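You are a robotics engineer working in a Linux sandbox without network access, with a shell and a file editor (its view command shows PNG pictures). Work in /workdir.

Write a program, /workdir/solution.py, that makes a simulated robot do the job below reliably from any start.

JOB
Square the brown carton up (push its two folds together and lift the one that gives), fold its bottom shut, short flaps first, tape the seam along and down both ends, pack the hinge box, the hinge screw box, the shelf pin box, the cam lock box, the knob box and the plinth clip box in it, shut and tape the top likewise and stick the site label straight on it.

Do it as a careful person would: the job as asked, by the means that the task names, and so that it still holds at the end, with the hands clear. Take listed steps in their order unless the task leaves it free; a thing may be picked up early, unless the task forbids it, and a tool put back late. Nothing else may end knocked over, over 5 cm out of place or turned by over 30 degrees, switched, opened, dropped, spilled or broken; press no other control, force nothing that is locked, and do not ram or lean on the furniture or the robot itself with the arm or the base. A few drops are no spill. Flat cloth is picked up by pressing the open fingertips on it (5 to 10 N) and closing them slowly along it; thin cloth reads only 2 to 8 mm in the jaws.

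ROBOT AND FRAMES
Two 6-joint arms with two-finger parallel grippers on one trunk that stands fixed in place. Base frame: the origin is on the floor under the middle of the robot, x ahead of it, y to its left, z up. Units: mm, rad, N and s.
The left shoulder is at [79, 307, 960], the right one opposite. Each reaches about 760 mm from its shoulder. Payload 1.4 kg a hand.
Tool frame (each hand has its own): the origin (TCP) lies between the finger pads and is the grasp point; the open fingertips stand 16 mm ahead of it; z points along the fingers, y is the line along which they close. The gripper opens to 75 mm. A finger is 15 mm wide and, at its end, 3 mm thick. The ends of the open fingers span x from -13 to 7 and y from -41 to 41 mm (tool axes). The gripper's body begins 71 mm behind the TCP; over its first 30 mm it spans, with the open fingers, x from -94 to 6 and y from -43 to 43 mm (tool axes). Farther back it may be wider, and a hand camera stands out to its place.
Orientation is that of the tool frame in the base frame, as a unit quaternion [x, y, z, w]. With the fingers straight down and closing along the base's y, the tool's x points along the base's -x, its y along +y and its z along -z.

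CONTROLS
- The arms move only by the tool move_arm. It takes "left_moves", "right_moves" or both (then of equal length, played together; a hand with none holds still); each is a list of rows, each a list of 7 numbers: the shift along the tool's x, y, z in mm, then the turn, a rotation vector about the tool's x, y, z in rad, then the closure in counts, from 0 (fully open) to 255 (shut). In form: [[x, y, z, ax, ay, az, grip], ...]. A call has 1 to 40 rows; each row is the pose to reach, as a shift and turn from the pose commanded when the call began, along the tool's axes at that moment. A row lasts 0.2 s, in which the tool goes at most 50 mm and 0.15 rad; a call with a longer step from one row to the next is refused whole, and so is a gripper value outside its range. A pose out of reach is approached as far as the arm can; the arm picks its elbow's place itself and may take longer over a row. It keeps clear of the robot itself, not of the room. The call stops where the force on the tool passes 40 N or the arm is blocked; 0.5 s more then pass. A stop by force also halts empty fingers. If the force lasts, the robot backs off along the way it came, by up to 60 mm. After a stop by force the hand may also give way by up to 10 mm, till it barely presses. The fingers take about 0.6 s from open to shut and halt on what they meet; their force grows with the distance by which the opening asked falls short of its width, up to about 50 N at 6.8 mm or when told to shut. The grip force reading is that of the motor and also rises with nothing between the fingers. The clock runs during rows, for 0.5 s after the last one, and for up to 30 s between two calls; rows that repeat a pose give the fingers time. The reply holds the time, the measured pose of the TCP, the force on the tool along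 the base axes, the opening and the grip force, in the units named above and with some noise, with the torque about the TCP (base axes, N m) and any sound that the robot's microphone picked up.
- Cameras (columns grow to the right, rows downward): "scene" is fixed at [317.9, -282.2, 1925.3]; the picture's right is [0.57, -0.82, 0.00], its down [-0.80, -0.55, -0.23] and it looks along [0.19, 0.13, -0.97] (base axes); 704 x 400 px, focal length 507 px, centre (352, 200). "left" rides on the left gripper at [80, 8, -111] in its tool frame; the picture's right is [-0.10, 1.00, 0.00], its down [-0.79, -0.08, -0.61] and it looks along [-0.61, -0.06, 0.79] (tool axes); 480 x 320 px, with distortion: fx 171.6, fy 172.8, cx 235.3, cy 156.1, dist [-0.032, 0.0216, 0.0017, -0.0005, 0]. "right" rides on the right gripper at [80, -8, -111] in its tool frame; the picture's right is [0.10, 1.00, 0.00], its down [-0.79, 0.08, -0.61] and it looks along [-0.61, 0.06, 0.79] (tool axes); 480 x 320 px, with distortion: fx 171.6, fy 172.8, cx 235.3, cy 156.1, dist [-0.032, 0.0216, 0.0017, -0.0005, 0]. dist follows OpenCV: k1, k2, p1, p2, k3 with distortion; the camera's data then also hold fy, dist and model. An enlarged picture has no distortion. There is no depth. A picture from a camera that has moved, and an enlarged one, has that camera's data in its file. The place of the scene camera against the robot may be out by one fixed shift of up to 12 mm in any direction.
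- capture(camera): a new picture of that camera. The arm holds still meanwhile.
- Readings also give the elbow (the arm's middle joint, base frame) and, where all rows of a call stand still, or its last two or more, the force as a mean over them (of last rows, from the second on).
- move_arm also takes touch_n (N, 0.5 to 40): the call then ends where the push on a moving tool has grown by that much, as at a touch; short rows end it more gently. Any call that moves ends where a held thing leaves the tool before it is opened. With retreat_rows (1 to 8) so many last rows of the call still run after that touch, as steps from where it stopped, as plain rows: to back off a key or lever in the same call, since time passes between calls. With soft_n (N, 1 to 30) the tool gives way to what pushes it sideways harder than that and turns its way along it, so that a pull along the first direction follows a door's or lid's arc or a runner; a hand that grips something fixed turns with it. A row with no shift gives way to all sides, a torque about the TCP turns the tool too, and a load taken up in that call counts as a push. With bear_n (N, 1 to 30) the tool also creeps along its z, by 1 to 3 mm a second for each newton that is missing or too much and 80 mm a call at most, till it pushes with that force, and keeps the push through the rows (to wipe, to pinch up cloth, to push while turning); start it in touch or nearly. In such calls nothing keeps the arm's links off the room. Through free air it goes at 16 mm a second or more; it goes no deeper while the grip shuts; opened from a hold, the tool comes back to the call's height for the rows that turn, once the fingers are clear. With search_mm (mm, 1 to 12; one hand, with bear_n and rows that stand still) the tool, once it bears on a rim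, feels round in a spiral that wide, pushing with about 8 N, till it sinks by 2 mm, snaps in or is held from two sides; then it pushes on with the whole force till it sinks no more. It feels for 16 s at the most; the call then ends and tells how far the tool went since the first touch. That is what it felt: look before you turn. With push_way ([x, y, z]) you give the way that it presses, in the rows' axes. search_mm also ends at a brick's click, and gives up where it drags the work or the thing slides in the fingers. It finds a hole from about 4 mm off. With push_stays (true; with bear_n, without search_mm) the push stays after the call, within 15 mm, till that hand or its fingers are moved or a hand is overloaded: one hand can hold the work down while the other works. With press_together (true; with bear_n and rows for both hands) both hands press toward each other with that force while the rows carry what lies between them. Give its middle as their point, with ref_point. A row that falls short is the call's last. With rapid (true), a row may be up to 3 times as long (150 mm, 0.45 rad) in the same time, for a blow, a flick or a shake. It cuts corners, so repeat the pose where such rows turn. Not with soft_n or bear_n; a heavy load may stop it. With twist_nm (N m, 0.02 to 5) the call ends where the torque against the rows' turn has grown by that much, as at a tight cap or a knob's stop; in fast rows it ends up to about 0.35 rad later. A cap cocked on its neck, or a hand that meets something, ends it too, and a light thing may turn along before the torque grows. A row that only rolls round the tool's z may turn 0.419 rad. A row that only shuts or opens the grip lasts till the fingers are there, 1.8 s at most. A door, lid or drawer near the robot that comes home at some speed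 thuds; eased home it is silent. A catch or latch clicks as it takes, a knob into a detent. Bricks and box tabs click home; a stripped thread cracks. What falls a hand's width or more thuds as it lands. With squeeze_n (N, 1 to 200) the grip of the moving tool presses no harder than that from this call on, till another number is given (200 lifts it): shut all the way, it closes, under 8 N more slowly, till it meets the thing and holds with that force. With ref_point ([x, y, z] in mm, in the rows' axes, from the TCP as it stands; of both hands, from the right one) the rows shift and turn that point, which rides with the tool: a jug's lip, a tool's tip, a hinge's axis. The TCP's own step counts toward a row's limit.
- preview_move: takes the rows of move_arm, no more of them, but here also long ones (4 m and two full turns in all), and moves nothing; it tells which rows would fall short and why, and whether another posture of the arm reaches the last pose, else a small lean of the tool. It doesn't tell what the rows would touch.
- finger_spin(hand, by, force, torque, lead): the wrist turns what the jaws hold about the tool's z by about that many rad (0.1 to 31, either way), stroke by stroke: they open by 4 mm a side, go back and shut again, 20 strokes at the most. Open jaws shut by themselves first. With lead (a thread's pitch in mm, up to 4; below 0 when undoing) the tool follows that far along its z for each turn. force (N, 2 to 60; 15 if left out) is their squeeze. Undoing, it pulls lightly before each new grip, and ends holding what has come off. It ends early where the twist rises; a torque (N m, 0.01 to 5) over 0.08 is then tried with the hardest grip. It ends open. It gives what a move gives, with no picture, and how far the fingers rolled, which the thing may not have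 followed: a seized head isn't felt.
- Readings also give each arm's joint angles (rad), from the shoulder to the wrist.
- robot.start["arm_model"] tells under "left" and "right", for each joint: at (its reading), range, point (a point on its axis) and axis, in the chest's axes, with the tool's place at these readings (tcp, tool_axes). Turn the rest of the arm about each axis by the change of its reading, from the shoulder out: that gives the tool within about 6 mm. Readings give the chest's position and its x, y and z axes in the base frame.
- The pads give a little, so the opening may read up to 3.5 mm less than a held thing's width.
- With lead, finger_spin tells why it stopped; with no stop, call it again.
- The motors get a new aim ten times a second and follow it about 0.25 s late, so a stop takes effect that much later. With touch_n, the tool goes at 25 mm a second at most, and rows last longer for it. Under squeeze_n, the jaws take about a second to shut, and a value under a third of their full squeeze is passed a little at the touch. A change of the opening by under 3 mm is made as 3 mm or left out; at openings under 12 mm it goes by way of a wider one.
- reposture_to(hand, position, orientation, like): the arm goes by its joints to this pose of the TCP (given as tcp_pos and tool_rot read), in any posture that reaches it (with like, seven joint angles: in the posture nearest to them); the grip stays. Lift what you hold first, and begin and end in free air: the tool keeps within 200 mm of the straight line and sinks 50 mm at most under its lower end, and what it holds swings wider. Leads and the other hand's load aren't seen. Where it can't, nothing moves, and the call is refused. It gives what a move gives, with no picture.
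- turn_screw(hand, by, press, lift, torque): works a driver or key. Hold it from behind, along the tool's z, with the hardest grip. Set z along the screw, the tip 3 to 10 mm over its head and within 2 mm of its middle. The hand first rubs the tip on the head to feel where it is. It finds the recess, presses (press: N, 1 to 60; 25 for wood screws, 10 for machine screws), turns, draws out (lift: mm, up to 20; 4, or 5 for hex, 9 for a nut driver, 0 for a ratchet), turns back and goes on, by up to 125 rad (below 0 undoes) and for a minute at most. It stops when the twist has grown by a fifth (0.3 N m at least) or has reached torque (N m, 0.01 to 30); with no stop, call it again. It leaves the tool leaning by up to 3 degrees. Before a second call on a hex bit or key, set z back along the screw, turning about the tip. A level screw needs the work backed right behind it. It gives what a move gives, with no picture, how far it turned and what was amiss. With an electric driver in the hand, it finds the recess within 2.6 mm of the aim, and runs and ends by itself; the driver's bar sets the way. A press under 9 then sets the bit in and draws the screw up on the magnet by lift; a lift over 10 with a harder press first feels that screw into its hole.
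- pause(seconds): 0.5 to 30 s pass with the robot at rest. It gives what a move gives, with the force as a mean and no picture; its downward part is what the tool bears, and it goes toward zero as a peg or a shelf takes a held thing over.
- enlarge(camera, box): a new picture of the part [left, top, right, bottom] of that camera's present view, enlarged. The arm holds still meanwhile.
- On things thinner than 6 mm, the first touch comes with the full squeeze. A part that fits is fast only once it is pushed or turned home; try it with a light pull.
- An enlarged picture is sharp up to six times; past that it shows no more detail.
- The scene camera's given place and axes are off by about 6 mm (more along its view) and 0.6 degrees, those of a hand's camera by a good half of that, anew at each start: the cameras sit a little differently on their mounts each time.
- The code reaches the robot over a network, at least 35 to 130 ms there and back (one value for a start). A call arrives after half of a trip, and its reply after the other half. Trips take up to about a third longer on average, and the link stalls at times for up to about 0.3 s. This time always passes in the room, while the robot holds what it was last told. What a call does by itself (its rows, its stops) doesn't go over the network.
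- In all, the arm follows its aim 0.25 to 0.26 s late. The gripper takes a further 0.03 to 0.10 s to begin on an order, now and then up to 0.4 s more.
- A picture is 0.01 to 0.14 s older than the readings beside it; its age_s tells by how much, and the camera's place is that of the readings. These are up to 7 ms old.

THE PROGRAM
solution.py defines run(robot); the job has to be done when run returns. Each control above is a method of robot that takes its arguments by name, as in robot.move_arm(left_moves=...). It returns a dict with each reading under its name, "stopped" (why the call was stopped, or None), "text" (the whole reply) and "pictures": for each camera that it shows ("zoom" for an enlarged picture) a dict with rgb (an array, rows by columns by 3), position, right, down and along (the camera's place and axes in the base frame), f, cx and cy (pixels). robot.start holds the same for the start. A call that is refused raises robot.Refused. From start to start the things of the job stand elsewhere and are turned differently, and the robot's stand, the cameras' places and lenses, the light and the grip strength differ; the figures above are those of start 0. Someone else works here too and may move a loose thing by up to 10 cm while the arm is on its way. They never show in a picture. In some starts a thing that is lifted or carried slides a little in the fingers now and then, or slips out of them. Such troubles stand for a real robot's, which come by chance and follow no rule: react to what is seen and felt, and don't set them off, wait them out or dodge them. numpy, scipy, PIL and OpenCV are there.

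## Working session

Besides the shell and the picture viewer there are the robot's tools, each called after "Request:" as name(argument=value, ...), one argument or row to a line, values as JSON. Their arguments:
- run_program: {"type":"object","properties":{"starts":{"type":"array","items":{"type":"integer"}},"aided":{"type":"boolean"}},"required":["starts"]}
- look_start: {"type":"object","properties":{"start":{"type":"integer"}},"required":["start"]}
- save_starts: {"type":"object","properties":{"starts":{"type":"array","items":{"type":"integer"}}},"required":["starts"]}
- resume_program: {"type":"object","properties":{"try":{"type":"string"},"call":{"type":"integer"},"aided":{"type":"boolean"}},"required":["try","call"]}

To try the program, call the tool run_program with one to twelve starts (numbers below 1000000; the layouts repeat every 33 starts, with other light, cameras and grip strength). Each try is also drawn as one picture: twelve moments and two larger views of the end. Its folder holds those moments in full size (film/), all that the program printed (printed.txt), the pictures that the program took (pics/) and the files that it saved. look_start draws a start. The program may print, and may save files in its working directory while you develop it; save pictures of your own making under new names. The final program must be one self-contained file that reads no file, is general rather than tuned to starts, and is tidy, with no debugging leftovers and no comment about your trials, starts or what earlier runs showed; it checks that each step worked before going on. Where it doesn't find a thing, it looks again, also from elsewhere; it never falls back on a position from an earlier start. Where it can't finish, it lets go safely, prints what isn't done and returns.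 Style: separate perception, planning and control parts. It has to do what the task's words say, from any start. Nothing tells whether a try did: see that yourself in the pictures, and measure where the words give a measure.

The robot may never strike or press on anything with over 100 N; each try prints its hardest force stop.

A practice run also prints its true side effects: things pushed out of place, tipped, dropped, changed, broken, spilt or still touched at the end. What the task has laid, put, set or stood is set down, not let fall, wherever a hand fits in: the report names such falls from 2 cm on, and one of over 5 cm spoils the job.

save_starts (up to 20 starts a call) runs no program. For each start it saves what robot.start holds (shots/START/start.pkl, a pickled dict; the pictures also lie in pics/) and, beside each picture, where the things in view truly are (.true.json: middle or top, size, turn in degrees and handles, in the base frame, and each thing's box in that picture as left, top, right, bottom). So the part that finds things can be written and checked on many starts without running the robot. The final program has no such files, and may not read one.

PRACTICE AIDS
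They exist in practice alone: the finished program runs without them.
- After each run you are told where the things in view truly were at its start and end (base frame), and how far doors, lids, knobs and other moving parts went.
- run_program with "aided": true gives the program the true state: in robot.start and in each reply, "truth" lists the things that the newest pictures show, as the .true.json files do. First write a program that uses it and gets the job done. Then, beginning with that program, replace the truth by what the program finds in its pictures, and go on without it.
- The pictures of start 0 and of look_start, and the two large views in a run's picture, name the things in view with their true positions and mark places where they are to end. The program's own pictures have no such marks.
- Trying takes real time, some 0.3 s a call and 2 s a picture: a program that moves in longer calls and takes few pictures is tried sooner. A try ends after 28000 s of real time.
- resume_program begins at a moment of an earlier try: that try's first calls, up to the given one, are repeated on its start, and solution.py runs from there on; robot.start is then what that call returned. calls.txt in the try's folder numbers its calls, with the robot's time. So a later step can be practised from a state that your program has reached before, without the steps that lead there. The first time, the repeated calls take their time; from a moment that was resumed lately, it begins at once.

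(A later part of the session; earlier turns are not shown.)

```bash
cd /workdir && cat dev/p_skills.py
```

```text
# ======================================================================================
# Control: the steps of the job
# ======================================================================================

class Skill:
    """What all steps of the job have in common."""

    def __init__(self, job):
        self.job, self.rig, self.world, self.eyes, self.planner = job, job.rig, job.world, job.eyes, job.planner
        self.carton, self.gun, self.left, self.right = job.world.carton, job.world.gun, job.rig.left, job.rig.right

    def approach(self, thing, *manoeuvres, among_boxes=False):
        """Go to where the manoeuvres begin, look at the thing once more and shift them to match."""
        before, middle = thing.place, thing.corners().mean(0)
        log('plan', *map(dm, manoeuvres))  # dev
        if min(manoeuvre.ease for manoeuvre in manoeuvres) < 0:
            raise Trouble(f"the hands have no room to work on the {thing.name}")
        first, second = (self.rig.hands[side] for side in (manoeuvres[0].side, other(manoeuvres[0].side)))
        if not second.busy:
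            self.eyes.give_way(second, middle, manoeuvres[0].balls(first.arm))
        for manoeuvre in manoeuvres:
            self.rig.travel(self.rig.hands[manoeuvre.side], manoeuvre.outline()[0], self.world.blocks())
        stood = [hand.aim for hand in self.rig.hands.values()]
        self.eyes.find(thing)
        shift, angle = before.gap(thing.place)
        if shift > 12 or angle > 6 * DEG or stood != [hand.aim for hand in self.rig.hands.values()]:
            raise Trouble(f"the {thing.name} is not where it was")
        if among_boxes and self.eyes.boxes_moved():
            raise Trouble("a box is not where it was")
        return [each.varied(frame=thing.place @ before.inv() @ each.frame) for each in manoeuvres]

    def together(self, plans, speed, steps_of):
        self.rig.move(speed, settle=2, **{plan.side: steps_of(plan) for plan in plans})

    def look_at_carton(self, spread_doubt=1.0, flap_doubt=3.0, **expected):
        """Locate the carton, whose spread and flaps may differ by so many degrees from what is expected."""
        vars(self.carton).update(expected, doubt=np.append(spread_doubt, np.broadcast_to(flap_doubt, 4)) * DEG)
        self.eyes.find(self.carton)
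        self.carton.doubt = np.minimum(self.carton.doubt, 3 * DEG)
        carton_truth()  # dev

    def pinch(self, hand, step, squeeze, way_back):
        """Shut the fingers on a flap."""
        self.rig.move(20, settle=4, squeeze_n=squeeze, **{hand.side: step})
        if not 1.5 < hand.gap < 7:
            self.rig.move(100, **{hand.side: [40.0, 40.0, *way_back]})
            raise Trouble("the fingers missed the flap")

    def pick(self, thing, grasp, up):
        """Take hold of a thing and lift it; returns the grasp as it was made."""
        grasp, = self.approach(thing, grasp)
        hand = self.rig.hands[grasp.side]
        self.rig.move(100, settle=1, **{hand.side: grasp.at(0, grasp.opening)})
        self.rig.move(15, settle=4, squeeze_n=thing.SQUEEZE, **{hand.side: grasp.at(0, SHUT)})
        if not hand.holds(thing):
            self.rig.move(**{hand.side: [grasp.opening] * 3 + grasp.outline()[:1]})
            raise Trouble(f"the fingers did not close on the {thing.name} as they should")
        thing.taken_from, thing.loose = thing.home, False
        hand.take(thing, grasp)
        self.rig.move(70, **{hand.side: grasp.at(up, SHUT)})
        st('lifted', [hand.side])  # dev
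        if not hand.holds(thing):
            raise Trouble(f"the {thing.name} slipped out of the fingers")
        return grasp

    def put(self, thing, grasp):
        """From above the grasp's frame: set the thing down there, rise and see that it lies there."""
        hand = self.rig.hands[grasp.side]
        self.rig.move(70, settle=2, **{hand.side: grasp.at(-1, SHUT)})
        hand.set_free()
        thing.loose, thing.place = True, grasp.frame
        self.rig.move(**{hand.side: [grasp.at(0, SHUT), *[grasp.opening] * 3, grasp.outline()[0]]})
        self.eyes.find(thing)

    def bring(self, thing, grasp):
        self.rig.travel(self.rig.hands[grasp.side], grasp.at(grasp.rise, SHUT), self.world.blocks())
        self.put(thing, grasp)

    def recover(self, hands):
        """After a trouble: stop pushing, back off, and put what is still held back where it was taken."""
        for hand in hands:
            if hand.thing and not hand.holds(hand.thing):
                hand.thing.loose, hand.thing.place = True, hand.place_of_load(self.world.height)
                hand.set_free()
        self.rig.stop_pushing(hands)
        for hand in hands:
            if not hand.thing:
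                self.rig.let_go(hand)
        for hand in hands * 2:
            if hand.thing:
                with contextlib.suppress(Trouble):
                    self.bring(hand.thing, hand.grasp)

    def give_up(self):
        """Let go of everything; what can't be put back is lowered till it rests on something."""
        self.recover([self.left, self.right])
        for hand in self.left, self.right:
            if hand.thing:
                with contextlib.suppress(Trouble):
                    drop = hand.at.p[2] - self.world.height - 25
                    self.rig.move(25, touch_n=12, **{hand.side: hand.at.moved(-EZ * drop)})
                self.rig.let_go(hand)


class Squarer(Skill):
    """Opens the flat carton into a square tube."""

    def __init__(self, job):
        super().__init__(job)
        self.height, self.push, self.good_enough = 8.5, 18.0, Planner.GOOD

    def square(self):
        while self.carton.spread < Carton.STILL_FLAT and self.make_room():
            pass
        anchor, fork, _ = self.planner.squaring()
        fork, anchor = self.approach(self.carton, fork, anchor, among_boxes=True)
        self.rig.move(80, left=anchor.landing(), right=fork.entry())
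        if self.carton.spread < Carton.STILL_FLAT:
            self.pop(anchor, fork)
        self.overbend(anchor, fork)
        self.look_at_carton(15)
        if self.carton.spread < 82 * DEG:
            raise Trouble("the carton springs back")

    def make_room(self):
        """Move the gun and the flat carton if the hands need it; True if the carton should be judged again."""
        gun_place, carton_place = self.planner.making_room(self.good_enough)
        if gun_place:
            self.job.taper.lay_gun(gun_place)
        if carton_place:
            self.slide(carton_place)
        self.good_enough /= 3
        return carton_place and self.good_enough > 0.04

    def slide(self, goal):
        plans = self.approach(self.carton, *self.planner.sliding(goal))
        self.together(plans, 60, lambda plan: [plan.at(0, 0), plan.at(0, 0, 6)])
        self.together(plans, 60, lambda plan: [plan.at(0, 0, 6, 1.7), plan.at(1, 0, 6, 2.3)])
        self.together(plans, 60, lambda plan: [plan.at(1, 0, 6), plan.at(1, 0), plan.at(1, 50)])
        self.look_at_carton(1, 0.5, place=goal)

    def bend(self, anchor, fork, spreads, **state):
        pushes = [max(0.0, fork.force(spread)[0] - 1.5) for spread in spreads]
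        self.rig.move(80, settle=2, left=[anchor.at(0, 0, push, 8, **state) for push in pushes],
                      right=[fork.on(spread, shifted=state.get("shifted", 0), down=1) for spread in spreads])

    def pop(self, anchor, fork):
        """Push the two folds together and lift the right one; what is felt sets the next attempt."""
        _, y, z = self.meet_fold(fork)
        self.rig.move(60, left=anchor.at(0, 0, 7, 9), right=fork.at(y, z, 9))
        flat = self.span()
        log('   flat', flat, fork.frame.inv() @ self.right.at @ Fork.PAD_END, fork.frame.inv() @ self.left.at @ TIP_CORNER)  # dev
        if flat > 385:
            self.rig.move(60, settle=5, left=[anchor.at(0, 0, push - 1, 10) for push in (9, self.push)],
                          right=[fork.at(y, z + 24, push, 0.5 - push / 18) for push in (9, self.push)])
        if self.span() < 380:
            self.height -= 1.5
            raise Trouble("a finger slipped over the fold")
        self.bend(anchor, fork, (20, 28, 36, 45))
        log('   span', flat - self.span())  # dev
        if not 7 < flat - self.span() < 32:
            self.height, self.push = self.height + 0.9, min(self.push + 4, 26)
            raise Trouble("the carton did not open")
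        vars(self.carton).update(vars(self.carton.opened(40 * DEG, 0)))

    def span(self):
        return np.linalg.norm(self.right.at @ Fork.PAD_END - self.left.at @ TIP_CORNER)

    def meet_fold(self, fork):
        """Feel for the table, then bring the fingertip against the end of the fold; returns where it is."""
        def tip_after(*points):
            self.rig.move(40, settle=2, right=[fork.at(*point) for point in points])
            return fork.frame.inv() @ self.right.at @ Fork.PAD_END

        wanted = tip_after((-306, 8), (-306, -3, 0, -3))[2] + self.height
        aimed = 2 * wanted - tip_after((-306, wanted), (-297, wanted))[2]
        return tip_after((-280, aimed))

    def overbend(self, anchor, fork):
        """Bend the walls well past square, since they spring back."""
        spread = max(75.0, self.carton.spread / DEG)
        self.bend(anchor, fork, np.linspace(self.carton.spread / DEG, spread, 5))
        fork = fork.seated(self.right.at, spread)
        vars(self.carton).update(vars(self.carton.opened(88 * DEG, fork.shift)))
        self.rig.move(60, left=anchor.shifting(), right=[fork.on(spread, 0.8, share, down=1) for share in (0, 0, 0.8, 1, 1)])
        self.bend(anchor, fork, (90, 100, 108), shifted=1, clear=1)
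        fork = fork.seated(self.right.at, 108)
        self.rig.move(150, left=[anchor.at(0, 0, 0, 5, 1, 1), *anchor.leaving()], right=fork.on(108, 0.4, 1, down=6))
        self.rig.move(80, settle=30, right=[fork.on(each, 0.4, 1, down=5) for each in (115, 123, 131, 139)])
        self.rig.move(80, right=[fork.on(each, 0, 1, off) for each, off in ((135, 0), (120, 0), (105, 2), (90, 8), (85, 50))])


class Turner(Skill):
    """Stands the carton up and lays it down."""

    def stand_up(self):
        if not self.carton.lying:
            return
        plan, = self.approach(self.carton, self.planner.standing_up(self.carton), among_boxes=True)
        self.carton.other_states = [self.carton.supposed(lying=False, place=plan.frame.stepped(StandUp.LANDING))]
        self.rig.move(100, right=plan.entry() + plan.hooking())
        self.pinch(self.right, plan.pinch(), 25, plan.hooking()[::-1] + plan.entry()[::-1])
        self.expect(self.carton.supposed(lying=False, place=plan.goal.stepped(StandUp.LANDING)))
        self.rig.move(120, settle=3, right=plan.carrying())
        self.rig.move(35, settle=2, right=plan.tipping())
        self.rig.move(80, right=plan.leaving())
        self.look_at_carton(8, 10)
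        if self.carton.lying:
            raise Trouble("the carton did not stand up")

    def lay_down(self):
        if self.carton.lying:
            return
        plans = self.approach(self.carton, *self.planner.laying_down(), among_boxes=True)
        self.together(plans, 40, lambda plan: [plan.at(0, 0, off=12), plan.at(0, 0, off=-2), plan.at(0, 0, push=6)])
        self.expect(self.carton.laid_down(plans[0].goal))
        self.together(plans, 100, lambda plan: plan.lifting(6))
        st('hang'); peek()  # dev
        self.together(plans, 80, lambda plan: plan.lowering(6))
        self.together(plans, 80, lambda plan: [plan.at(1, 90), plan.at(1, 90, off=40)])
        self.look_at_carton(2, 5)
        if not self.carton.lying:
            raise Trouble("the carton did not lie down")

    def expect(self, state):
        """The carton should get into this state, but it may stay as it is."""
        vars(self.carton).update(vars(state), other_states=(self.carton.supposed(),))

    def straighten(self):
        """Draw the standing carton back to its work place if it has strayed from there."""
        drag = self.planner.dragging()
        if drag and drag.ease > 0.2:
            drag, = self.approach(self.carton, drag)
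            self.rig.move(100, right=drag.at(0, 0, 45))
            self.pinch(self.right, drag.at(0, 0, SHUT), 35, drag.outline()[:1])
            self.rig.move(40, 0.2, settle=2, right=drag.at(1, 0, SHUT))
            self.rig.move(120, right=[45.0, 45.0, drag.at(1, 60, 45)])
            self.look_at_carton(3, 5)


class Folder(Skill):
    """Folds the flaps of the end that faces up, the short ones first."""

    def look_again(self):
        """After a trouble, long flaps that nothing holds have sprung up, and any flap may be partly bent."""
        doubt = vec(6, 20, 20, 15, 15) * DEG
        sprung = np.minimum(self.carton.flaps, vec(90, 90, 51, 51) * DEG)
        vars(self.carton).update(doubt=doubt, other_states=(self.carton.supposed(flaps=sprung, doubt=doubt),))
        self.eyes.find(self.carton)
        self.carton.doubt = np.minimum(doubt, 3 * DEG)

    def plan(self, kind, flap, **given):
        return self.planner.suit(kind(self.carton.crease(flap), **given), self.carton)

    def bend_short_flaps(self):
        right, left = self.approach(self.carton, self.plan(RightFlap, Carton.RIGHT), self.plan(LeftFlap, Carton.LEFT))
        straddle = self.plan(Straddle, Carton.RIGHT, inward=1)
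        log('plan', dm(straddle))  # dev
        self.rig.move(100, left=left.backing(), right=right.entry())
        self.pinch(self.right, right.on(0, 0, SHUT), 25, right.entry()[:1])
        self.rig.move(60, 0.4, right=right.bending())
        self.rig.move(60, settle=3, right=right.pushing())
        st('right flap'); peek()  # dev
        self.rig.move(80, right=[*right.leaving(), *straddle.entry(), straddle.bracing()])
        st('braced'); peek()  # dev
        self.rig.move(100, left=left.rising())
        rows = left.folding()
        self.rig.move(60, settle=3, left=[left.at(*row) for row in rows], right=[straddle.bracing(row[2]) for row in rows])
        st('left flap'); peek()  # dev
        self.rig.move(100, left=left.leaving(), right=straddle.bracing())
        if not self.carton.other_end_shut:
            self.rig.move(30, settle=5, right=[straddle.at(*row) for row in Straddle.SQUEEZING[3:]])
            st('squeezed', ['right']); peek()  # dev
        self.rig.move(100, right=[straddle.at(*row) for row in Straddle.LEAVING])
        self.carton.flaps = vec(64, 64 if self.carton.other_end_shut else 82, 0, 0) * DEG
        self.look_at_carton(4, (10, 10, 3, 3))

    def tuck_left_flap(self):
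        """Overbend the left flap so that it stays down by itself."""
        straddle, = self.approach(self.carton, self.plan(Straddle, Carton.LEFT, inward=-1))
        self.rig.move(80, right=[straddle.at(*row) for row in Straddle.SQUEEZING[:3]])
        st('straddle', ['right']); peek()  # dev
        self.rig.move(30, settle=5, right=[straddle.at(*row) for row in Straddle.SQUEEZING[3:]])
        st('squeezed', ['right']); peek()  # dev
        self.rig.move(100, right=[straddle.at(*row) for row in Straddle.LEAVING])
        self.carton.flaps[Carton.LEFT] = 82 * DEG
        self.look_at_carton(4, (10, 3, 3, 3))

    def long_flap(self, kind, which):
        return self.plan(kind, which, start=self.carton.flaps[which] / DEG)

    def crease_far_flap(self):
        """Where the right flap can't be overbent, the right hand keeps it down till the far flap reaches over it."""
        flap = self.long_flap(FarFlap, Carton.FAR)
        if self.carton.other_end_shut:
            hold, flap = self.approach(self.carton, self.plan(HoldDown, Carton.RIGHT), flap)
            self.take_flap(flap)
            self.rig.move(60, settle=1, right=[hold.at(35), hold.at(0, 4)])
            self.rig.move(80, left=flap.bending(flap.start, 45))
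            st('far 45'); peek()  # dev
            self.rig.move(100, right=[hold.at(0), hold.at(100)])
            self.finish_crease(flap, 45)
        else:
            self.eyes.watch(self.right, self.carton.top().p)
            flap, = self.approach(self.carton, flap)
            self.take_flap(flap)
            self.finish_crease(flap, flap.start)

    def take_flap(self, flap):
        self.rig.move(100, left=flap.at(flap.start, 40))
        self.pinch(self.left, flap.at(flap.start), 35, flap.outline()[:1])
        self.rig.move(80, left=flap.at(flap.start, down=10))

    def finish_crease(self, flap, angle):
        self.rig.move(80, settle=3, left=flap.bending(angle, 80))
        st('80', ['left']); peek()  # dev
        self.rig.move(80, left=[flap.at(each, down=down) for each, down in ((70, 8), (60, 5), (50, 2), (40, 0))])
        self.rig.move(100, left=[20.0, 20.0, flap.outline()[-1]])
        self.carton.flaps[[Carton.RIGHT, Carton.FAR]] = 84 * DEG, 40 * DEG
        self.look_at_carton(3, (3, 3, 10, 10))

    def shut(self):
        """Bring both long flaps down; the left hand stays pressing them."""
        if self.carton.flaps[2:].min() > 72 * DEG:
            press, = self.approach(self.carton, Press(self.carton.top()))
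            self.rig.move(100, settle=1, left=press.outline())
        else:
            clasp, press = self.clasp(), Press(self.carton.top())
            self.rig.travel(self.left, press.at(40), self.world.blocks())
            self.rig.move(100, settle=1, left=press.outline()[1:], right=[clasp.at(0, force, 45) for force in (19, 0)])
            self.rig.move(right=clasp.at(60, 0, 45))
        self.left.busy, self.right.busy = True, False
        st('pressed', ['left']); log('   press', press.frame.inv() @ self.left.at @ TIP_CORNER); peek()  # dev
        if (press.frame.inv() @ self.left.at @ TIP_CORNER)[2] > 10:
            raise Trouble("the long flaps do not lie flat")

    def clasp(self):
        """The right hand takes both long flaps down and holds them flat; the left one helps if they stand high."""
        clasp = self.planner.suit(Clasp(self.carton.top()), self.carton)
        if self.carton.flaps[2:].min() > 46 * DEG:
            clasp, = self.approach(self.carton, clasp)
            self.rig.move(60, right=[clasp.at(*row) for row in ((48, 0), (30, 6), (17, 12))])
        else:
            clasp = self.hand_over(*self.approach(self.carton, clasp, self.long_flap(NearFlap, Carton.NEAR)))
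        self.rig.move(60, settle=1, right=clasp.at(0, 19, 45))
        st('flat')  # dev
        self.right.busy = True
        escapes = (90, 90, 45, 90), (90, 90, 90, 45), (90, 90, 45, 45)
        self.carton.other_states = [self.carton.supposed(flaps=vec(*angles) * DEG) for angles in escapes]
        self.look_at_carton(3, 2, flaps=np.full(4, math.pi / 2))
        if self.carton.flaps[2:].min() < 72 * DEG:
            raise Trouble("a long flap got away")
        return clasp

    def hand_over(self, clasp, flap):
        """The left hand folds the near flap and lets go when the right hand bears on both long flaps."""
        self.take_flap(flap)
        self.rig.move(80, left=flap.bending(flap.start, flap.end))
        self.left.busy, self.carton.flaps[Carton.NEAR] = True, flap.end * DEG
        self.look_at_carton(3, 2)
        clasp, self.left.busy = clasp.varied(frame=self.carton.top()), False
        self.rig.travel(self.right, clasp.at(100), self.world.blocks())
        self.rig.move(60, settle=2, right=[clasp.at(*row) for row in ((48, 0), (32, 6), (17, 8))])
        st('clasp'); peek()  # dev
        self.rig.move(100, left=[flap.at(flap.end), 20.0, flap.outline()[-1]], right=clasp.at(17, 14))
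        return clasp


class Taper(Skill):
    """Handles the tape gun."""

    def lay_gun(self, goal):
        carry = self.pick(self.gun, self.planner.carrying_gun(goal), 18).varied(frame=goal)
        self.rig.move(80, right=carry.at(18, SHUT))
        self.put(self.gun, carry)

    def park_gun(self):
        self.lay_gun(self.planner.gun_parking())

    def return_gun(self):
        self.lay_gun(self.planner.gun_return())
        shift, angle = self.gun.place.gap(self.gun.home)
        if shift > 38 or angle > 22 * DEG:
            raise Trouble("the tape gun does not lie as it was found")

    def lift_gun(self):
        return self.pick(self.gun, self.planner.holding_gun(self.gun.place), GunHold.rise)

    def tape(self):
        hold = self.job.persist(self.lift_gun, self.gun)
        stroke, = self.approach(self.carton, self.planner.suit(Stroke(self.carton.top(), grasp=hold.grasp()), self.carton))
        self.stroke(stroke, self.planner.suit(Steady(stroke.frame), self.carton, balls=stroke.balls(self.right.arm)))
        self.left.busy = False
        self.bring(self.gun, hold)
        self.look_at_carton(3, 0.1, flaps=np.full(4, math.pi / 2))
        for face in (*SIDES, "top"):
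            if self.eyes.tape_on(face) is False:
                raise Trouble(f"tape is missing on the carton's {face} face")

    def stroke(self, stroke, steady):
        log('plan', dm(steady))  # dev
        stroke = self.roll(stroke, (), Stroke.RISING, EY * Stroke.WALL_PUSH)
        stroke = self.roll(stroke, Stroke.FIRST_CORNER, Stroke.FIRST_HALF, -EZ * Stroke.TOP_PUSH)
        self.rig.move(120, settle=1, left=steady.entry())
        stroke = self.roll(stroke, None, Stroke.SECOND_HALF, -EZ * Stroke.TOP_PUSH)
        stroke = self.roll(stroke, Stroke.LAST_CORNER, Stroke.SINKING, -EY * Stroke.WALL_PUSH)
        self.rig.move(60, right=[stroke.at(*row) for row in Stroke.CUTTING])
        self.rig.move(100, right=[stroke.at(*row) for row in Stroke.LEAVING])
        self.rig.move(120, left=[steady.at(0), steady.at(60)])

    def roll(self, stroke, lead, rows, force):
        """Go by the lead, if there is one, to a face and roll along it, trimming the aim of the soft arm.

        Returns the stroke shifted to where the face was felt.
        """
        way, trim = force / np.linalg.norm(force), np.zeros(3)
        if lead is not None:
            self.rig.move(60, right=[self.right.at, *(stroke.at(*row) for row in (*lead, rows[0]))])
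        for row in rows:
            self.rig.move(60, right=stroke.at(*row, force, trim))
            error = stroke.roller(self.right.at) - (0, *row[:2])
            log('   roller', row, 'arms', round(Obstacles(World.STAND[:1], self.left.balls()).gaps(self.right.balls()[:-9]).min()), I(error), 'trim', I(trim), 'push', stroke.frame.R.T @ self.right.push(stroke.grasp.inv() @ Gun.ROLLER))  # dev
            stroke = stroke.varied(frame=stroke.frame.stepped(way * np.clip(error @ way, -8, 4)))
            trim = trim - 0.5 * (error - way * (error @ way))
        return stroke


class Packer(Skill):
    """Puts the boxes into the carton."""

    def pack(self):
        for _ in range(4 * len(self.world.boxes)):
            if not self.world.loose_boxes():
                return
            self.job.persist(self.pack_next, self.eyes.boxes_moved)
        raise Trouble("a box cannot be brought within the right hand's reach")

    def pack_next(self):
        """Stow the next box, or bring it to a place from which it can be stowed."""
        grasp, *laying = self.planner.next_box()
        if laying:
            hand, idle = self.rig.hands[grasp.side], self.rig.hands[other(grasp.side)]
            self.eyes.give_way(idle, laying[0].frame.p, np.vstack([each.balls(hand.arm) for each in (grasp, *laying)]))
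            self.pick(grasp.box, grasp, grasp.rise)
            self.bring(grasp.box, *laying)
        else:
            self.stow(self.pick(grasp.box, grasp, grasp.rise))

    def stow(self, grasp):
        box, opening = grasp.box, grasp.box.width + 6
        stow, = self.job.persist(lambda: self.approach(self.carton, self.planner.stowing(grasp)))
        self.rig.move(120, right=stow.at(45, SHUT))
        self.rig.move(50, settle=1, right=stow.at(-3, SHUT))
        st('down', ['right']); log('   off', stow.frame.R.T @ (self.right.at.p - stow.at(0, SHUT).pose.p))  # dev
        if not self.right.holds(box) or self.right.at.gap(stow.at(0, SHUT).pose)[0] > 16:
            self.rig.move(120, right=[stow.at(45, SHUT), stow.above(SHUT)])
            raise Trouble(f"the {box.name} did not get down to its place in the carton")
        self.right.set_free()
        box.place = stow.frame @ stow.slot
        self.carton.contents += (box,)
        self.rig.move(120, right=[stow.at(0, SHUT), *[opening] * 3, stow.at(45, opening), stow.above(opening)])
        view = self.eyes.view("right"); cv2.imwrite(f'peek_{self.rig.robot.n:04d}.jpg', overlay(view, self.carton.contents)); t = self.rig.robot.truth.get(box.name)  # dev
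        log('   missing', box.missing_from(view), 'slot', I(box.place.p), round(box.place.yaw / DEG), t and (t['centre'], t['yaw'], t.get('tilt')))  # dev


class Labeller(Skill):
    """Sticks the label on the shut carton."""

    def stick(self):
        label = self.world.label
        if not label.loose:
            return
        grasp, laying = self.planner.labelling()
        hand = self.rig.hands[grasp.side]
        self.pick(label, grasp, grasp.rise)
        laying = self.lined_up(*self.approach(self.carton, laying))
        self.rig.move(40, settle=1, **{hand.side: [laying.outline()[0], *laying.lowering()]})
        hand.set_free()
        st('laid', [hand.side]); peek(laying.frame.p + (0, 0, 75), 100)  # dev
        self.rig.move(40, **{hand.side: [12.0] * 3 + laying.leaving()})

    def lined_up(self, laying):
        """The manoeuvre, shifted and turned by as much as the label is seen to hang off its course."""
        self.rig.hands[laying.side].load = Load()
        expected = laying.frame.stepped(laying.hover())
        hanging = self.world.label.hanging(expected, laying.pitch)
        self.eyes.watch(self.rig.hands[other(laying.side)], hanging.corners().mean(0), distance=250, slope=42, bearing=90)
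        self.eyes.find(hanging)
        self.world.label.place = laying.frame
        return laying.varied(frame=expected @ hanging.place.inv() @ laying.frame)

    def smooth(self):
        label = self.world.label
        self.eyes.find(label)
        dab, = self.approach(self.carton, self.planner.dabbing())
        self.rig.move(90, right=[*dab.dabs(), dab.outline()[0]])
        self.eyes.watch(self.right, dab.frame.p)
        self.eyes.find(self.carton)
        self.eyes.find(label)
        corners = self.carton.top().inv() @ label.corners()
        askew = abs(wrap(label.place.yaw - self.carton.place.yaw - math.pi / 2, math.pi))
        log('   label', I(corners.mean(0)), askew / DEG, {k: v for k, v in self.rig.robot.truth.get('site label', {}).items() if k != 'box'})  # dev
        if askew > 5 * DEG or np.any(np.abs(corners[:, :2]) > (Carton.HALF_WIDTH + 2, Carton.HALF_LENGTH)):
            print(f"Not done well: the label is {askew / DEG:.0f} degrees askew or reaches over an edge.")
```

View /tmp/m.png

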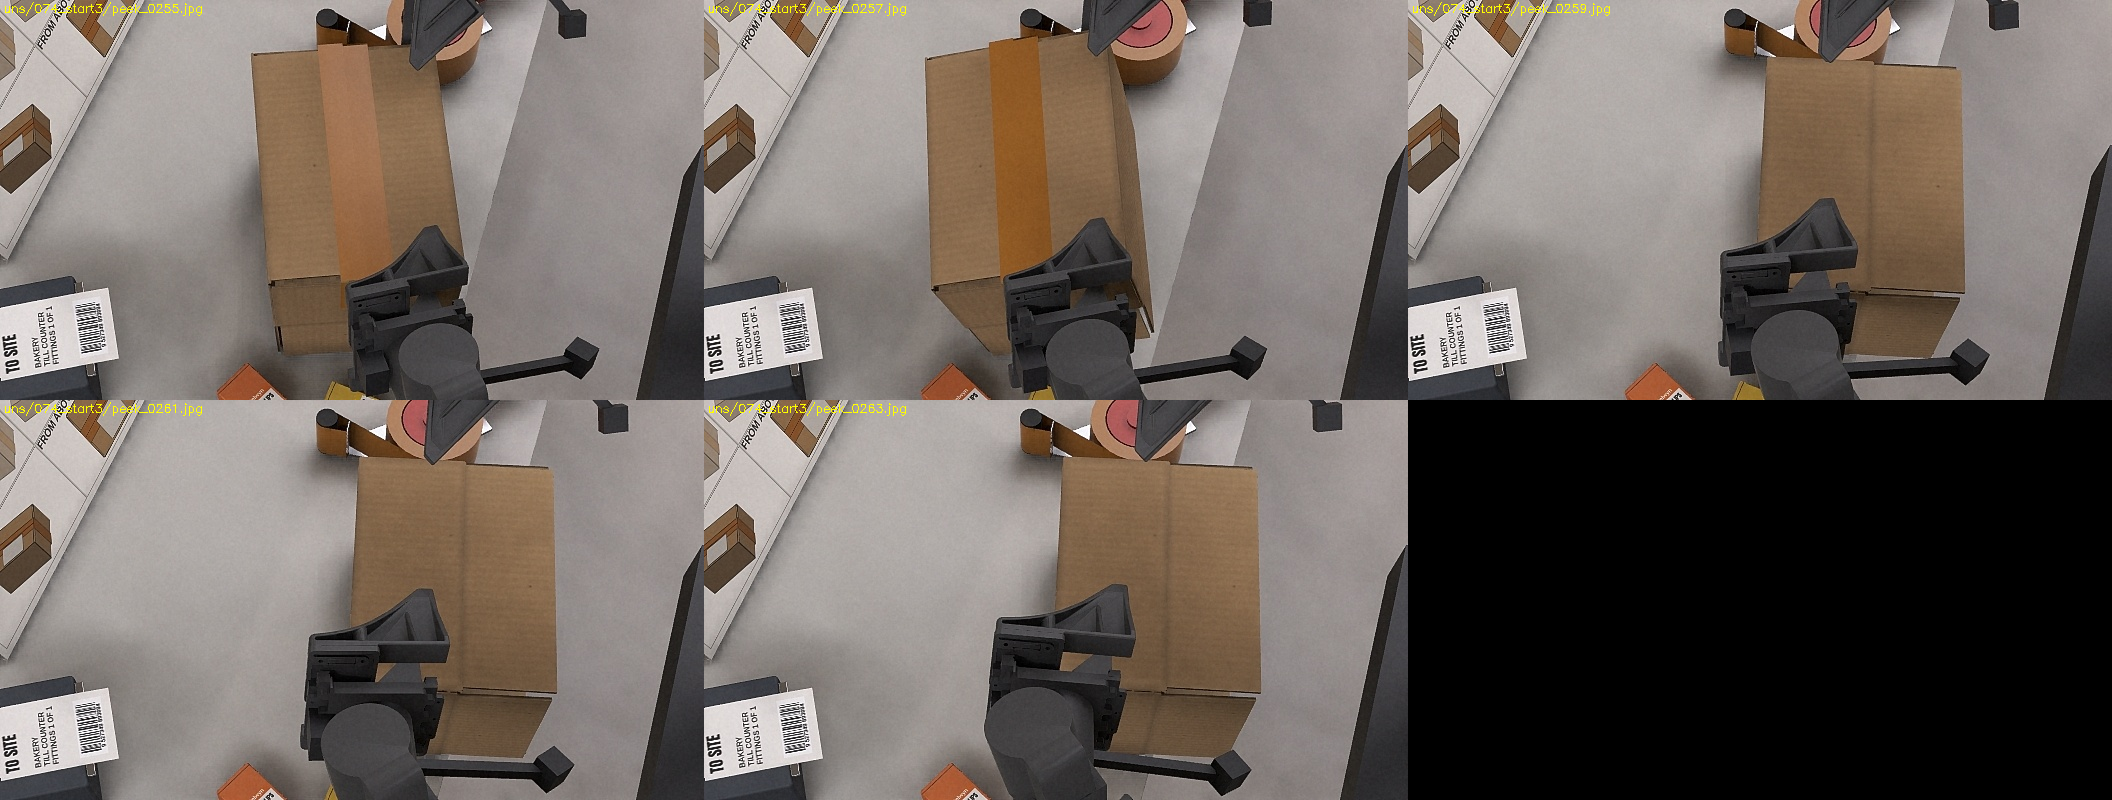

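```bash
cd /workdir && cat dev/m_rig.py dev/n_lookout.py dev/z_job.py
```

```text
# ======================================================================================
# Control: the robot's calls in terms of real poses in the base frame
# ======================================================================================

class Hand:
    """What one hand was told and what it reads."""

    def __init__(self, side):
        self.side, self.arm = side, Arm(side)
        self.read = self.told = self.aim = self.gap = None
        self.opening, self.in_step = OPEN, False
        self.set_free()

    def set_free(self):
        self.thing, self.grasp, self.load, self.busy = None, None, Load(), False

    def take(self, thing, grasp):
        self.thing, self.grasp, self.load, self.busy = thing, grasp, thing.load(grasp.grasp().inv()), True

    def holds(self, thing):
        return abs(self.gap - thing.width) < 9

    def place_of_load(self, height):
        """The place at this height straight under what the hand carries."""
        pose = self.at @ self.grasp.grasp().inv()
        return Pose.flat(*pose.p[:2], height, pose.yaw)

    @property
    def at(self):
        return self.arm.real(self.read)

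    def push(self, part=TIP):
        """The force that a part of the hand exerts, judged by how far the soft arm is held off its aim."""
        return self.arm.push(self.read, self.told, part, self.load)

    def shape(self):
        """Balls that cover the hand and its load, in the tool frame."""
        return np.vstack([hand_balls(self.gap), self.load.balls])

    def balls(self):
        return arm_balls(self.arm, self.arm.joints(self.read) + self.arm.offsets, self.shape())


class Rig:
    """Turns paths of the hands into the robot's calls."""

    ROW_TIME = 0.2

    def __init__(self, robot):
        self.robot, self.heard = robot, []
        self.hands = {side: Hand(side) for side in SIDES}
        self.left, self.right = self.hands.values()
        self.note(robot.start)
        for hand in self.hands.values():
            hand.told = hand.aim = hand.read

    def note(self, reply):
        for side, hand in self.hands.items():
            hand.read = Pose(reply[side + "_tcp_pos"], Rotation.from_quat(reply[side + "_tool_rot"]).as_matrix())
            hand.gap = reply[side + "_finger_gap"]
        for sounds in re.findall("heard: (.*)", reply["text"]):
            self.heard += sounds.split(", ")
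        return reply

    def move(self, speed=200.0, spin=0.6, settle=0, left=None, right=None, **options):
        """Go through waypoints, each a step, a pose or an opening."""
        paths = {hand: self._waypoints(hand, path)
                 for hand, path in ((self.left, left), (self.right, right)) if path is not None}
        rows = self._rows(paths, speed, spin)
        for hand in rows:
            rows[hand] += rows[hand][-1:] * settle
            allowed = min(-0.03, hand.arm.room(hand.aim) - 0.01)
            if any(hand.arm.room(pose) < max(allowed, -0.5) for pose, _ in rows[hand]):
                raise Trouble(f"the {hand.side} hand cannot reach that far")
        while any(rows.values()):
            count = min(self._rows_in_one_call(hand, rows[hand]) for hand in rows)
            done = self._play({hand: rows[hand][:count] for hand in rows}, options)
            rows = {hand: rows[hand][done:] for hand in rows}

    @staticmethod
    def _waypoints(hand, path):
        points = [(hand.aim, hand.opening)]
        for goal in path if isinstance(path, list) else [path]:
            aim, opening = points[-1]
            if isinstance(goal, (Pose, Step)):
                step = Step(goal) if isinstance(goal, Pose) else goal
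                aim, goal = hand.arm.aim(step, hand.load), step.opening
            points.append((aim, opening if goal is None else goal))
        return points

    def _rows(self, paths, speed, spin):
        """Cut the hands' paths into rows of equal time, keeping the hands in step."""
        count = max(map(len, paths.values()))
        paths = {hand: path + path[-1:] * (count - len(path)) for hand, path in paths.items()}
        times = [0.0]
        for k in range(1, count):
            gaps = np.array([path[k - 1][0].gap(path[k][0]) for path in paths.values()])
            needed = (gaps / (speed, spin)).max() / self.ROW_TIME
            times.append(times[-1] + (needed if needed > 1e-6 else 1.0))
        rows = {hand: [] for hand in paths}
        for place in np.interp(np.linspace(0, times[-1], math.ceil(times[-1]) + 1)[1:], times, range(count)):
            k = max(1, math.ceil(place - 1e-9))
            for hand, path in paths.items():
                rows[hand].append((path[k - 1][0].toward(path[k][0], place - k + 1), path[k][1]))
        return rows

    @staticmethod
    def _rows_in_one_call(hand, rows):
        for count, (pose, _) in enumerate(rows[:40]):
            if hand.aim.gap(pose)[1] > 2.0:
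                return count
        return min(40, len(rows))

    def _play(self, rows, options):
        """One call; returns the number of rows that it did."""
        told = {hand: [hand.arm.reading(pose) for pose, _ in steps] for hand, steps in rows.items()}
        moves = {}
        for hand, steps in rows.items():
            shifts = [hand.told.inv() @ pose for pose in told[hand]]
            moves[hand.side + "_moves"] = [[*shift.p.tolist(), *rotvec(shift.R).tolist(), self._closure(opening)]
                                           for shift, (_, opening) in zip(shifts, steps)]
        try:
            reply = self.note(self.robot.move_arm(**moves, **options))
        except self.robot.Refused as refusal:
            raise Trouble(f"a move was refused: {refusal}") from refusal
        news = " ".join(line for line in reply["text"].split("\n") if re.search("^stopped in|out of reach", line))
        last_row = re.search(r"row (\d+)", news)
        done = min(int(last_row[1]) if last_row else math.inf, *map(len, rows.values()))
        for hand, steps in rows.items():
            (hand.aim, hand.opening), hand.told = steps[done - 1], told[hand][done - 1]
        if reply["stopped"] or news:
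            stopped = [self.hands[side] for side in re.findall("(left|right) hand", news)] or rows
            for hand in stopped:
                hand.told, hand.aim, hand.in_step = hand.read, hand.at, False
            if "left the tool" not in news or any(hand.load.weight for hand in stopped):
                raise Trouble(news or reply["stopped"])
        return done

    @staticmethod
    def _closure(opening):
        return round(255 * (1 - min(max(opening / OPEN, 0), 1)))

    def travel(self, hand, step, blocks, speed=220.0):
        """Go through free air to a step, round the blocks and the other arm."""
        opening = hand.opening if step.opening is None else step.opening
        shape = hand.shape() if opening == hand.opening else np.vstack([hand.shape(), hand_balls(opening)])
        obstacles = Obstacles(blocks, self.hands[other(hand.side)].balls())
        way = plan_way(hand.arm, hand.at, step.pose, shape, obstacles, 25.0)
        if way is None:
            raise Trouble(f"there is no free way for the {hand.side} hand")
        self.move(speed, **{hand.side: [Step(pose, opening) for pose in way]})
        self.get_in_step(hand)

    def stop_pushing(self, hands):
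        if hands:
            with contextlib.suppress(Trouble):
                self.move(**{hand.side: hand.at for hand in hands})

    def let_go(self, hand):
        """Open the fingers if they hold something, and back off along them."""
        hand.set_free()
        opening = min(hand.gap + 20, OPEN) if hand.gap > hand.opening + 0.3 else hand.opening
        ways = [hand.at.stepped(-EZ * back).moved(EZ * up) for back, up in ((55, 15), (55, 0), (25, 0), (0, 25))]
        with contextlib.suppress(Trouble):
            way = next((way for way in ways if hand.arm.room(way) > 0.02), hand.at)
            self.move(100, **{hand.side: [opening, opening, way]})

    def get_in_step(self, hand):
        """After a stop the robot's own aim is only roughly known; a move by the joints sets it anew."""
        if not hand.in_step:
            with contextlib.suppress(self.robot.Refused):
                self.note(self.robot.reposture_to(hand=hand.side, position=hand.told.p.tolist(),
                                                  orientation=Rotation.from_matrix(hand.told.R).as_quat().tolist()))
                hand.in_step = True


# ======================================================================================
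# Control: looking
# ======================================================================================

class Lookout:
    """Takes the pictures and keeps the world up to date with them."""

    ASIDE = {"left": (75, -15, 115, 65, 0, 0), "right": (-100, -15, 115, 65, 0, 0)}
    SURVEY_POSTURES = {
        "left": ((-5, 10, 100, 10, -45, 105), (-60, 0, 145, 15, 50, 100), (-10, -10, 90, 75, 0, 15),
                 (-30, 10, 70, 80, -20, -15), (-35, -10, 100, 55, -20, -55), (-50, 10, 105, 15, 5, -100),
                 (-15, 10, 130, -15, -50, -95), (20, 0, 120, 80, -50, -105)),
        "right": ((-70, 10, 115, 55, 60, 95), (-25, -10, 145, 65, 65, 85), (-5, 10, 135, -30, 70, 100),
                  (55, -10, 130, 20, -15, 65), (15, 10, 100, 45, 0, -10), (75, -5, 145, 75, -65, -55),
                  (55, 10, 90, 70, -20, -105), (-5, -5, 125, -15, 60, -85))}
    ANY_YAW, SLIGHT_YAW = np.arange(0, 180, 15) * DEG, np.arange(-48, 49, 8) * DEG

    def __init__(self, rig, world):
        self.rig, self.world, self.drift, self.whites = rig, world, Pose(), {}
        self.wide = {camera: View(picture, camera) for camera, picture in rig.robot.start["pictures"].items()}
        self.seats = {side: hand.read.inv() @ self.wide[side].told for side, hand in rig.hands.items()}

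    def whole(self, camera):
        """The camera's whole view as it is placed now, without a new picture."""
        wide = self.wide[camera]
        wide.pose = self.rig.hands[camera].at @ self.seats[camera] if camera in SIDES else self.drift @ wide.told
        return wide

    def view(self, camera, points=None):
        """A new picture of the part of a camera's view that holds these points."""
        wide, hand = self.whole(camera), self.rig.hands.get(camera)
        box = (0, 0, *wide.size) if points is None else wide.box_round(points)
        reply = self.rig.robot.enlarge(camera=camera, box=[int(value) for value in box])
        view = View(reply["pictures"]["zoom"], camera, hand and hand.read)
        view.pose = hand.arm.camera(hand.read, view.told)[0] if hand else self.drift @ view.told
        view.white = self.whites.get(camera, view.white)
        for each in self.rig.hands.values():
            parts = arm_parts(each.arm, each.arm.joints(each.read) + each.arm.offsets, each.at, each.gap)
            view.hide(parts[:3] if each is hand else parts + [placed(each.at, each.load.balls)])
        return view

    def region(self, centre, half, height):
        return cuboid((-half[0], -half[1], 0), (*half, height)) + centre

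    def step_aside(self, hand):
        self.rig.travel(hand, Step(hand.arm.chain(vec(*self.ASIDE[hand.side]) * DEG)[1]), self.world.blocks())

    def shows(self, camera, point):
        wide = self.whole(camera)
        return (wide.pose.inv() @ point)[2] > 60 and np.all(np.abs(wide.project(point) / wide.size - 0.5) < 0.5)

    def views_of(self, thing, corners, reach):
        """New pictures round a thing's corners from each camera that has them in view and doesn't carry it."""
        points = cuboid(corners.min(0) - (reach, reach, 0), corners.max(0) + (reach, reach, 0))
        carriers = [side for side, hand in self.rig.hands.items() if hand.thing and hand.thing.name == thing.name]
        views = [self.view(camera, points) for camera in self.wide
                 if camera not in carriers and self.shows(camera, points.mean(0))]
        on_table = thing.loose and thing is not self.world.carton
        return [self.screened(view, points.mean(0)) for view in views] if on_table else views

    def screened(self, view, point):
        """The view, with those of the carton's panels marked that stand before a point."""
        for screen in self.world.carton.screens(view.pose.p, point):
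            fill_hull(view.hidden, view.project(screen))
        return view

    def find(self, thing):
        """Locate a thing anew: where it was, then farther round, then with the hands looking from elsewhere.

        If it may also be in other states, the one that matches best is taken.
        """
        for stage in range(4):
            states = [state.supposed() for state in (thing, *thing.other_states)]
            corners = np.vstack([state.corners() for state in states])
            for hand in self.rig.hands.values():
                if stage > 1 and not hand.busy:
                    self.watch(hand, corners.mean(0), distance=110 + 90 * stage)
            reach, turns, needed = (140, thing.turns, 0) if stage else (25, vec(0, -6, 6) * DEG, thing.enough + 0.15)
            views = self.views_of(thing, corners, reach + 5)
            found = [state for state in states
                     if views and state.locate(views, state.place.p, (reach, reach), state.place.yaw + turns)]
            best = max(found, key=lambda state: state.agreement + 0.03 * (state is states[0]), default=None)
            if best and best.agreement > needed:
                vars(thing).update(vars(best), other_states=())
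                return
        raise Trouble(f"the {thing.name} is not to be seen")

    def tape_on(self, name):
        """Whether the tape covers its line on one of the carton's faces; None if no camera gets to see that."""
        face, half_length = self.world.carton.taped_faces()[name]
        region, verdict = face @ cuboid((-70, -half_length - 20, 0), (70, half_length + 20, 0)), None
        for camera, slope in zip([name] * 3 if name in SIDES else ("scene", *SIDES), (40, 28, 52)):
            if camera == "scene" or self.watch(self.rig.hands[camera], face.p, distance=260, slope=slope):
                share = taped_share(self.view(camera, region), face, half_length)
                verdict = verdict if share is None else bool(share > 0.8)
            if verdict:
                break
        return verdict

    def watch(self, hand, point, taken=np.zeros((0, 4)), **given):
        """Take a hand to where its camera sees a point, clear of the balls that are taken; False if there is no room."""
        glance, blocks = Glance(Pose(point), side=hand.side, camera=self.seats[hand.side], **given), self.world.blocks()
        taken = np.vstack([taken, self.rig.hands[other(hand.side)].balls()]) + (0, 0, 0, 35)
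        glance = glance.suited({hand.side: hand.arm}, Obstacles(blocks, taken))
        if glance.ease > 0.2:
            self.rig.travel(hand, Step(glance.outline()[0].pose), blocks)
        return glance.ease > 0.2

    def give_way(self, hand, point, taken):
        """Take an idle hand out of the room that the other arm needs, if possible to where it sees a point."""
        if Obstacles(self.world.STAND[1:2], taken).gaps(hand.balls()).min() < 35 and not self.watch(hand, point, taken):
            self.step_aside(hand)

    def boxes_moved(self):
        """Look from above whether the loose boxes are still where they were, and find those that are not."""
        boxes = self.world.loose_boxes()
        view = boxes and self.view("scene", np.vstack([box.corners() + shift for box in boxes for shift in (-20, 20)]))
        moved = [box for box in boxes if box.missing_from(self.screened(view, box.place.p))]
        for box in moved:
            self.find(box)
        return bool(moved)

    def searches(self):
        """For each thing, the middle and half size of the part of the table to search, and its yaws."""
        world, z = self.world, self.world.height
        searches = {box: (vec(480, 140, z), (290, 300), self.ANY_YAW) for box in world.boxes}
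        searches[world.carton] = (vec(460, -280, z), (200, 220), self.SLIGHT_YAW)
        searches[world.gun] = (vec(500, -610, z), (220, 200), self.SLIGHT_YAW)
        searches[world.label] = (vec(620, 60, z), (180, 220), self.SLIGHT_YAW)
        searches[world.card] = (vec(700, -220, z), (250, 250), self.SLIGHT_YAW / 2)
        return searches

    def survey(self):
        """Look at the table from above and from both hands, calibrate, and locate everything."""
        rig, world = self.rig, self.world
        for hand in (rig.right, rig.left):
            self.step_aside(hand)
        self.whites["scene"] = table_colour([self.view("scene")], world.height)
        overviews = [self.view("scene", self.region((x, y, world.height), half, 60))
                     for x, y, half in ((480, 140, (270, 270)), (480, -400, (280, 370)), (740, -220, (260, 400)))]
        close = {side: self.tour(hand) for side, hand in rig.hands.items()}
        self.make_out(overviews + close["left"] + close["right"])
        for hand in rig.hands.values():
            hand.aim = hand.arm.real(hand.told)
        world.surveyed = True

    def tour(self, hand):
        """Pictures of the table from a hand in a round of postures."""
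        views = []
        for posture in self.SURVEY_POSTURES[hand.side]:
            self.rig.travel(hand, Step(hand.arm.chain(vec(*posture) * DEG)[1]), self.world.blocks())
            self.rig.note(self.rig.robot.pause(seconds=0.5))
            views.append(self.view(hand.side))
        self.step_aside(hand)
        self.whites[hand.side] = table_colour(views, self.world.height)
        for view in views:
            view.white = self.whites[hand.side]
        return views

    def make_out(self, views):
        """Calibrate on the plainest things, find the others, and calibrate again on all of them."""
        world, searches = self.world, self.searches()
        arms = {side: hand.arm for side, hand in self.rig.hands.items()}
        *bright_boxes, dark_box = sorted(world.boxes, key=lambda box: "black" in box.colours)
        plainest = [thing for thing in (world.carton, *bright_boxes) if thing.spot(views, *searches[thing])]
        first = Calibration(arms, views, plainest)
        first.solve((75, 20))
        world.height = first.height
        for thing in (world.carton, world.gun, world.label, *world.boxes):
            if thing is dark_box:
                dark_box.lookalikes = [world.label.place @ cuboid(*Label.FEEDER)]
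            if not thing.spot(views, *self.searches()[thing]):
                raise Trouble(f"the {thing.name} is nowhere to be seen")
        final = Calibration(arms, views, [world.carton, world.gun, world.label, *world.boxes], first)
        if min(final.solve((25,)).values()) < 5:
            raise Trouble("the cameras do not agree on what lies on the table")
        self.drift, world.height = final.drift, final.height
        world.card.spot(views, *self.searches()[world.card])
        world.edge = table_edge(views, world.height, world.things())


# ======================================================================================
# The job
# ======================================================================================

class Job:
    """Does the steps in their order, each until it has worked."""

    def __init__(self, robot):
        self.rig, self.world = Rig(robot), World()
        self.eyes = Lookout(self.rig, self.world)
        self.planner = Planner({side: hand.arm for side, hand in self.rig.hands.items()}, self.world)
        self.equip()

    def equip(self):
        self.squarer, self.turner, self.taper = Squarer(self), Turner(self), Taper(self)
        self.folder, self.packer, self.labeller = Folder(self), Packer(self), Labeller(self)

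    def persist(self, step, look_again=None, attempts=4):
        """Do a step; after a trouble let go, look again and have another go."""
        hands = [hand for hand in self.rig.hands.values() if not hand.busy]
        for left in reversed(range(attempts)):
            try:
                return step()
            except Trouble as trouble:
                log('TROUBLE', self.rig.robot.n, trouble); peek()  # dev
                Skill(self).recover(hands)
                if not left or any(hand.thing and not hand.holds(hand.thing) for hand in self.rig.hands.values()):
                    raise
                print(f"Trying again, since {trouble}.")
                if look_again:
                    look_again()

    def seal(self):
        self.folder.shut()
        self.taper.tape()

    def withdraw(self):
        for hand in self.rig.hands.values():
            self.eyes.step_aside(hand)

    def steps(self):
        """For each step: what it is for, the step, how to look again after a trouble, and how often to try."""
        turner, folder, taper = self.turner, self.folder, self.taper
        carton, gun, label = (functools.partial(self.eyes.find, thing)
                              for thing in (self.world.carton, self.world.gun, self.world.label))

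        def closing(end):
            steps = turner.straighten, folder.bend_short_flaps, folder.tuck_left_flap, folder.crease_far_flap
            return [*((f"fold the {end}", step, folder.look_again, 3) for step in (*steps, turner.straighten)),
                    (f"tape the {end}", self.seal, folder.look_again, 4)]

        return [("find the things", self.eyes.survey, None, 2),
                ("square the carton up", self.squarer.square, carton, 7),
                ("stand the carton up", turner.stand_up, carton, 4),
                ("lay the tape gun ready", taper.park_gun, gun, 4),
                *closing("bottom"),
                *(("turn the carton over", step, carton, 4) for step in (turner.lay_down, turner.stand_up, turner.straighten)),
                ("pack the boxes", self.packer.pack, None, 1),
                *closing("top"),
                ("put the tape gun back", taper.return_gun, gun, 4),
                ("stick the label on", self.labeller.stick, label, 3),
                ("smooth the label down", self.labeller.smooth, carton, 3),
                ("take the hands away", self.withdraw, None, 2)]

    def run(self):
        steps = self.steps()
        for done, (_, *step) in enumerate(steps):
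            if not dev_step(self, done, step[0]): continue  # dev
            try:
                self.persist(*step)
            except Exception as trouble:
                log('GAVE UP', self.rig.robot.n, trouble if isinstance(trouble, Trouble) else traceback.format_exc())  # dev
                with contextlib.suppress(Trouble):
                    Skill(self).give_up()
                    self.withdraw()
                undone = dict.fromkeys(purpose for purpose, *_ in steps[done:])
                print(f"Stopped, since {trouble}. Not done: {', '.join(undone)}.")
                return
        print("The carton is packed, taped and labelled.")


def run(robot):
    return begin(robot).run()  # dev
    Job(robot).run()
```

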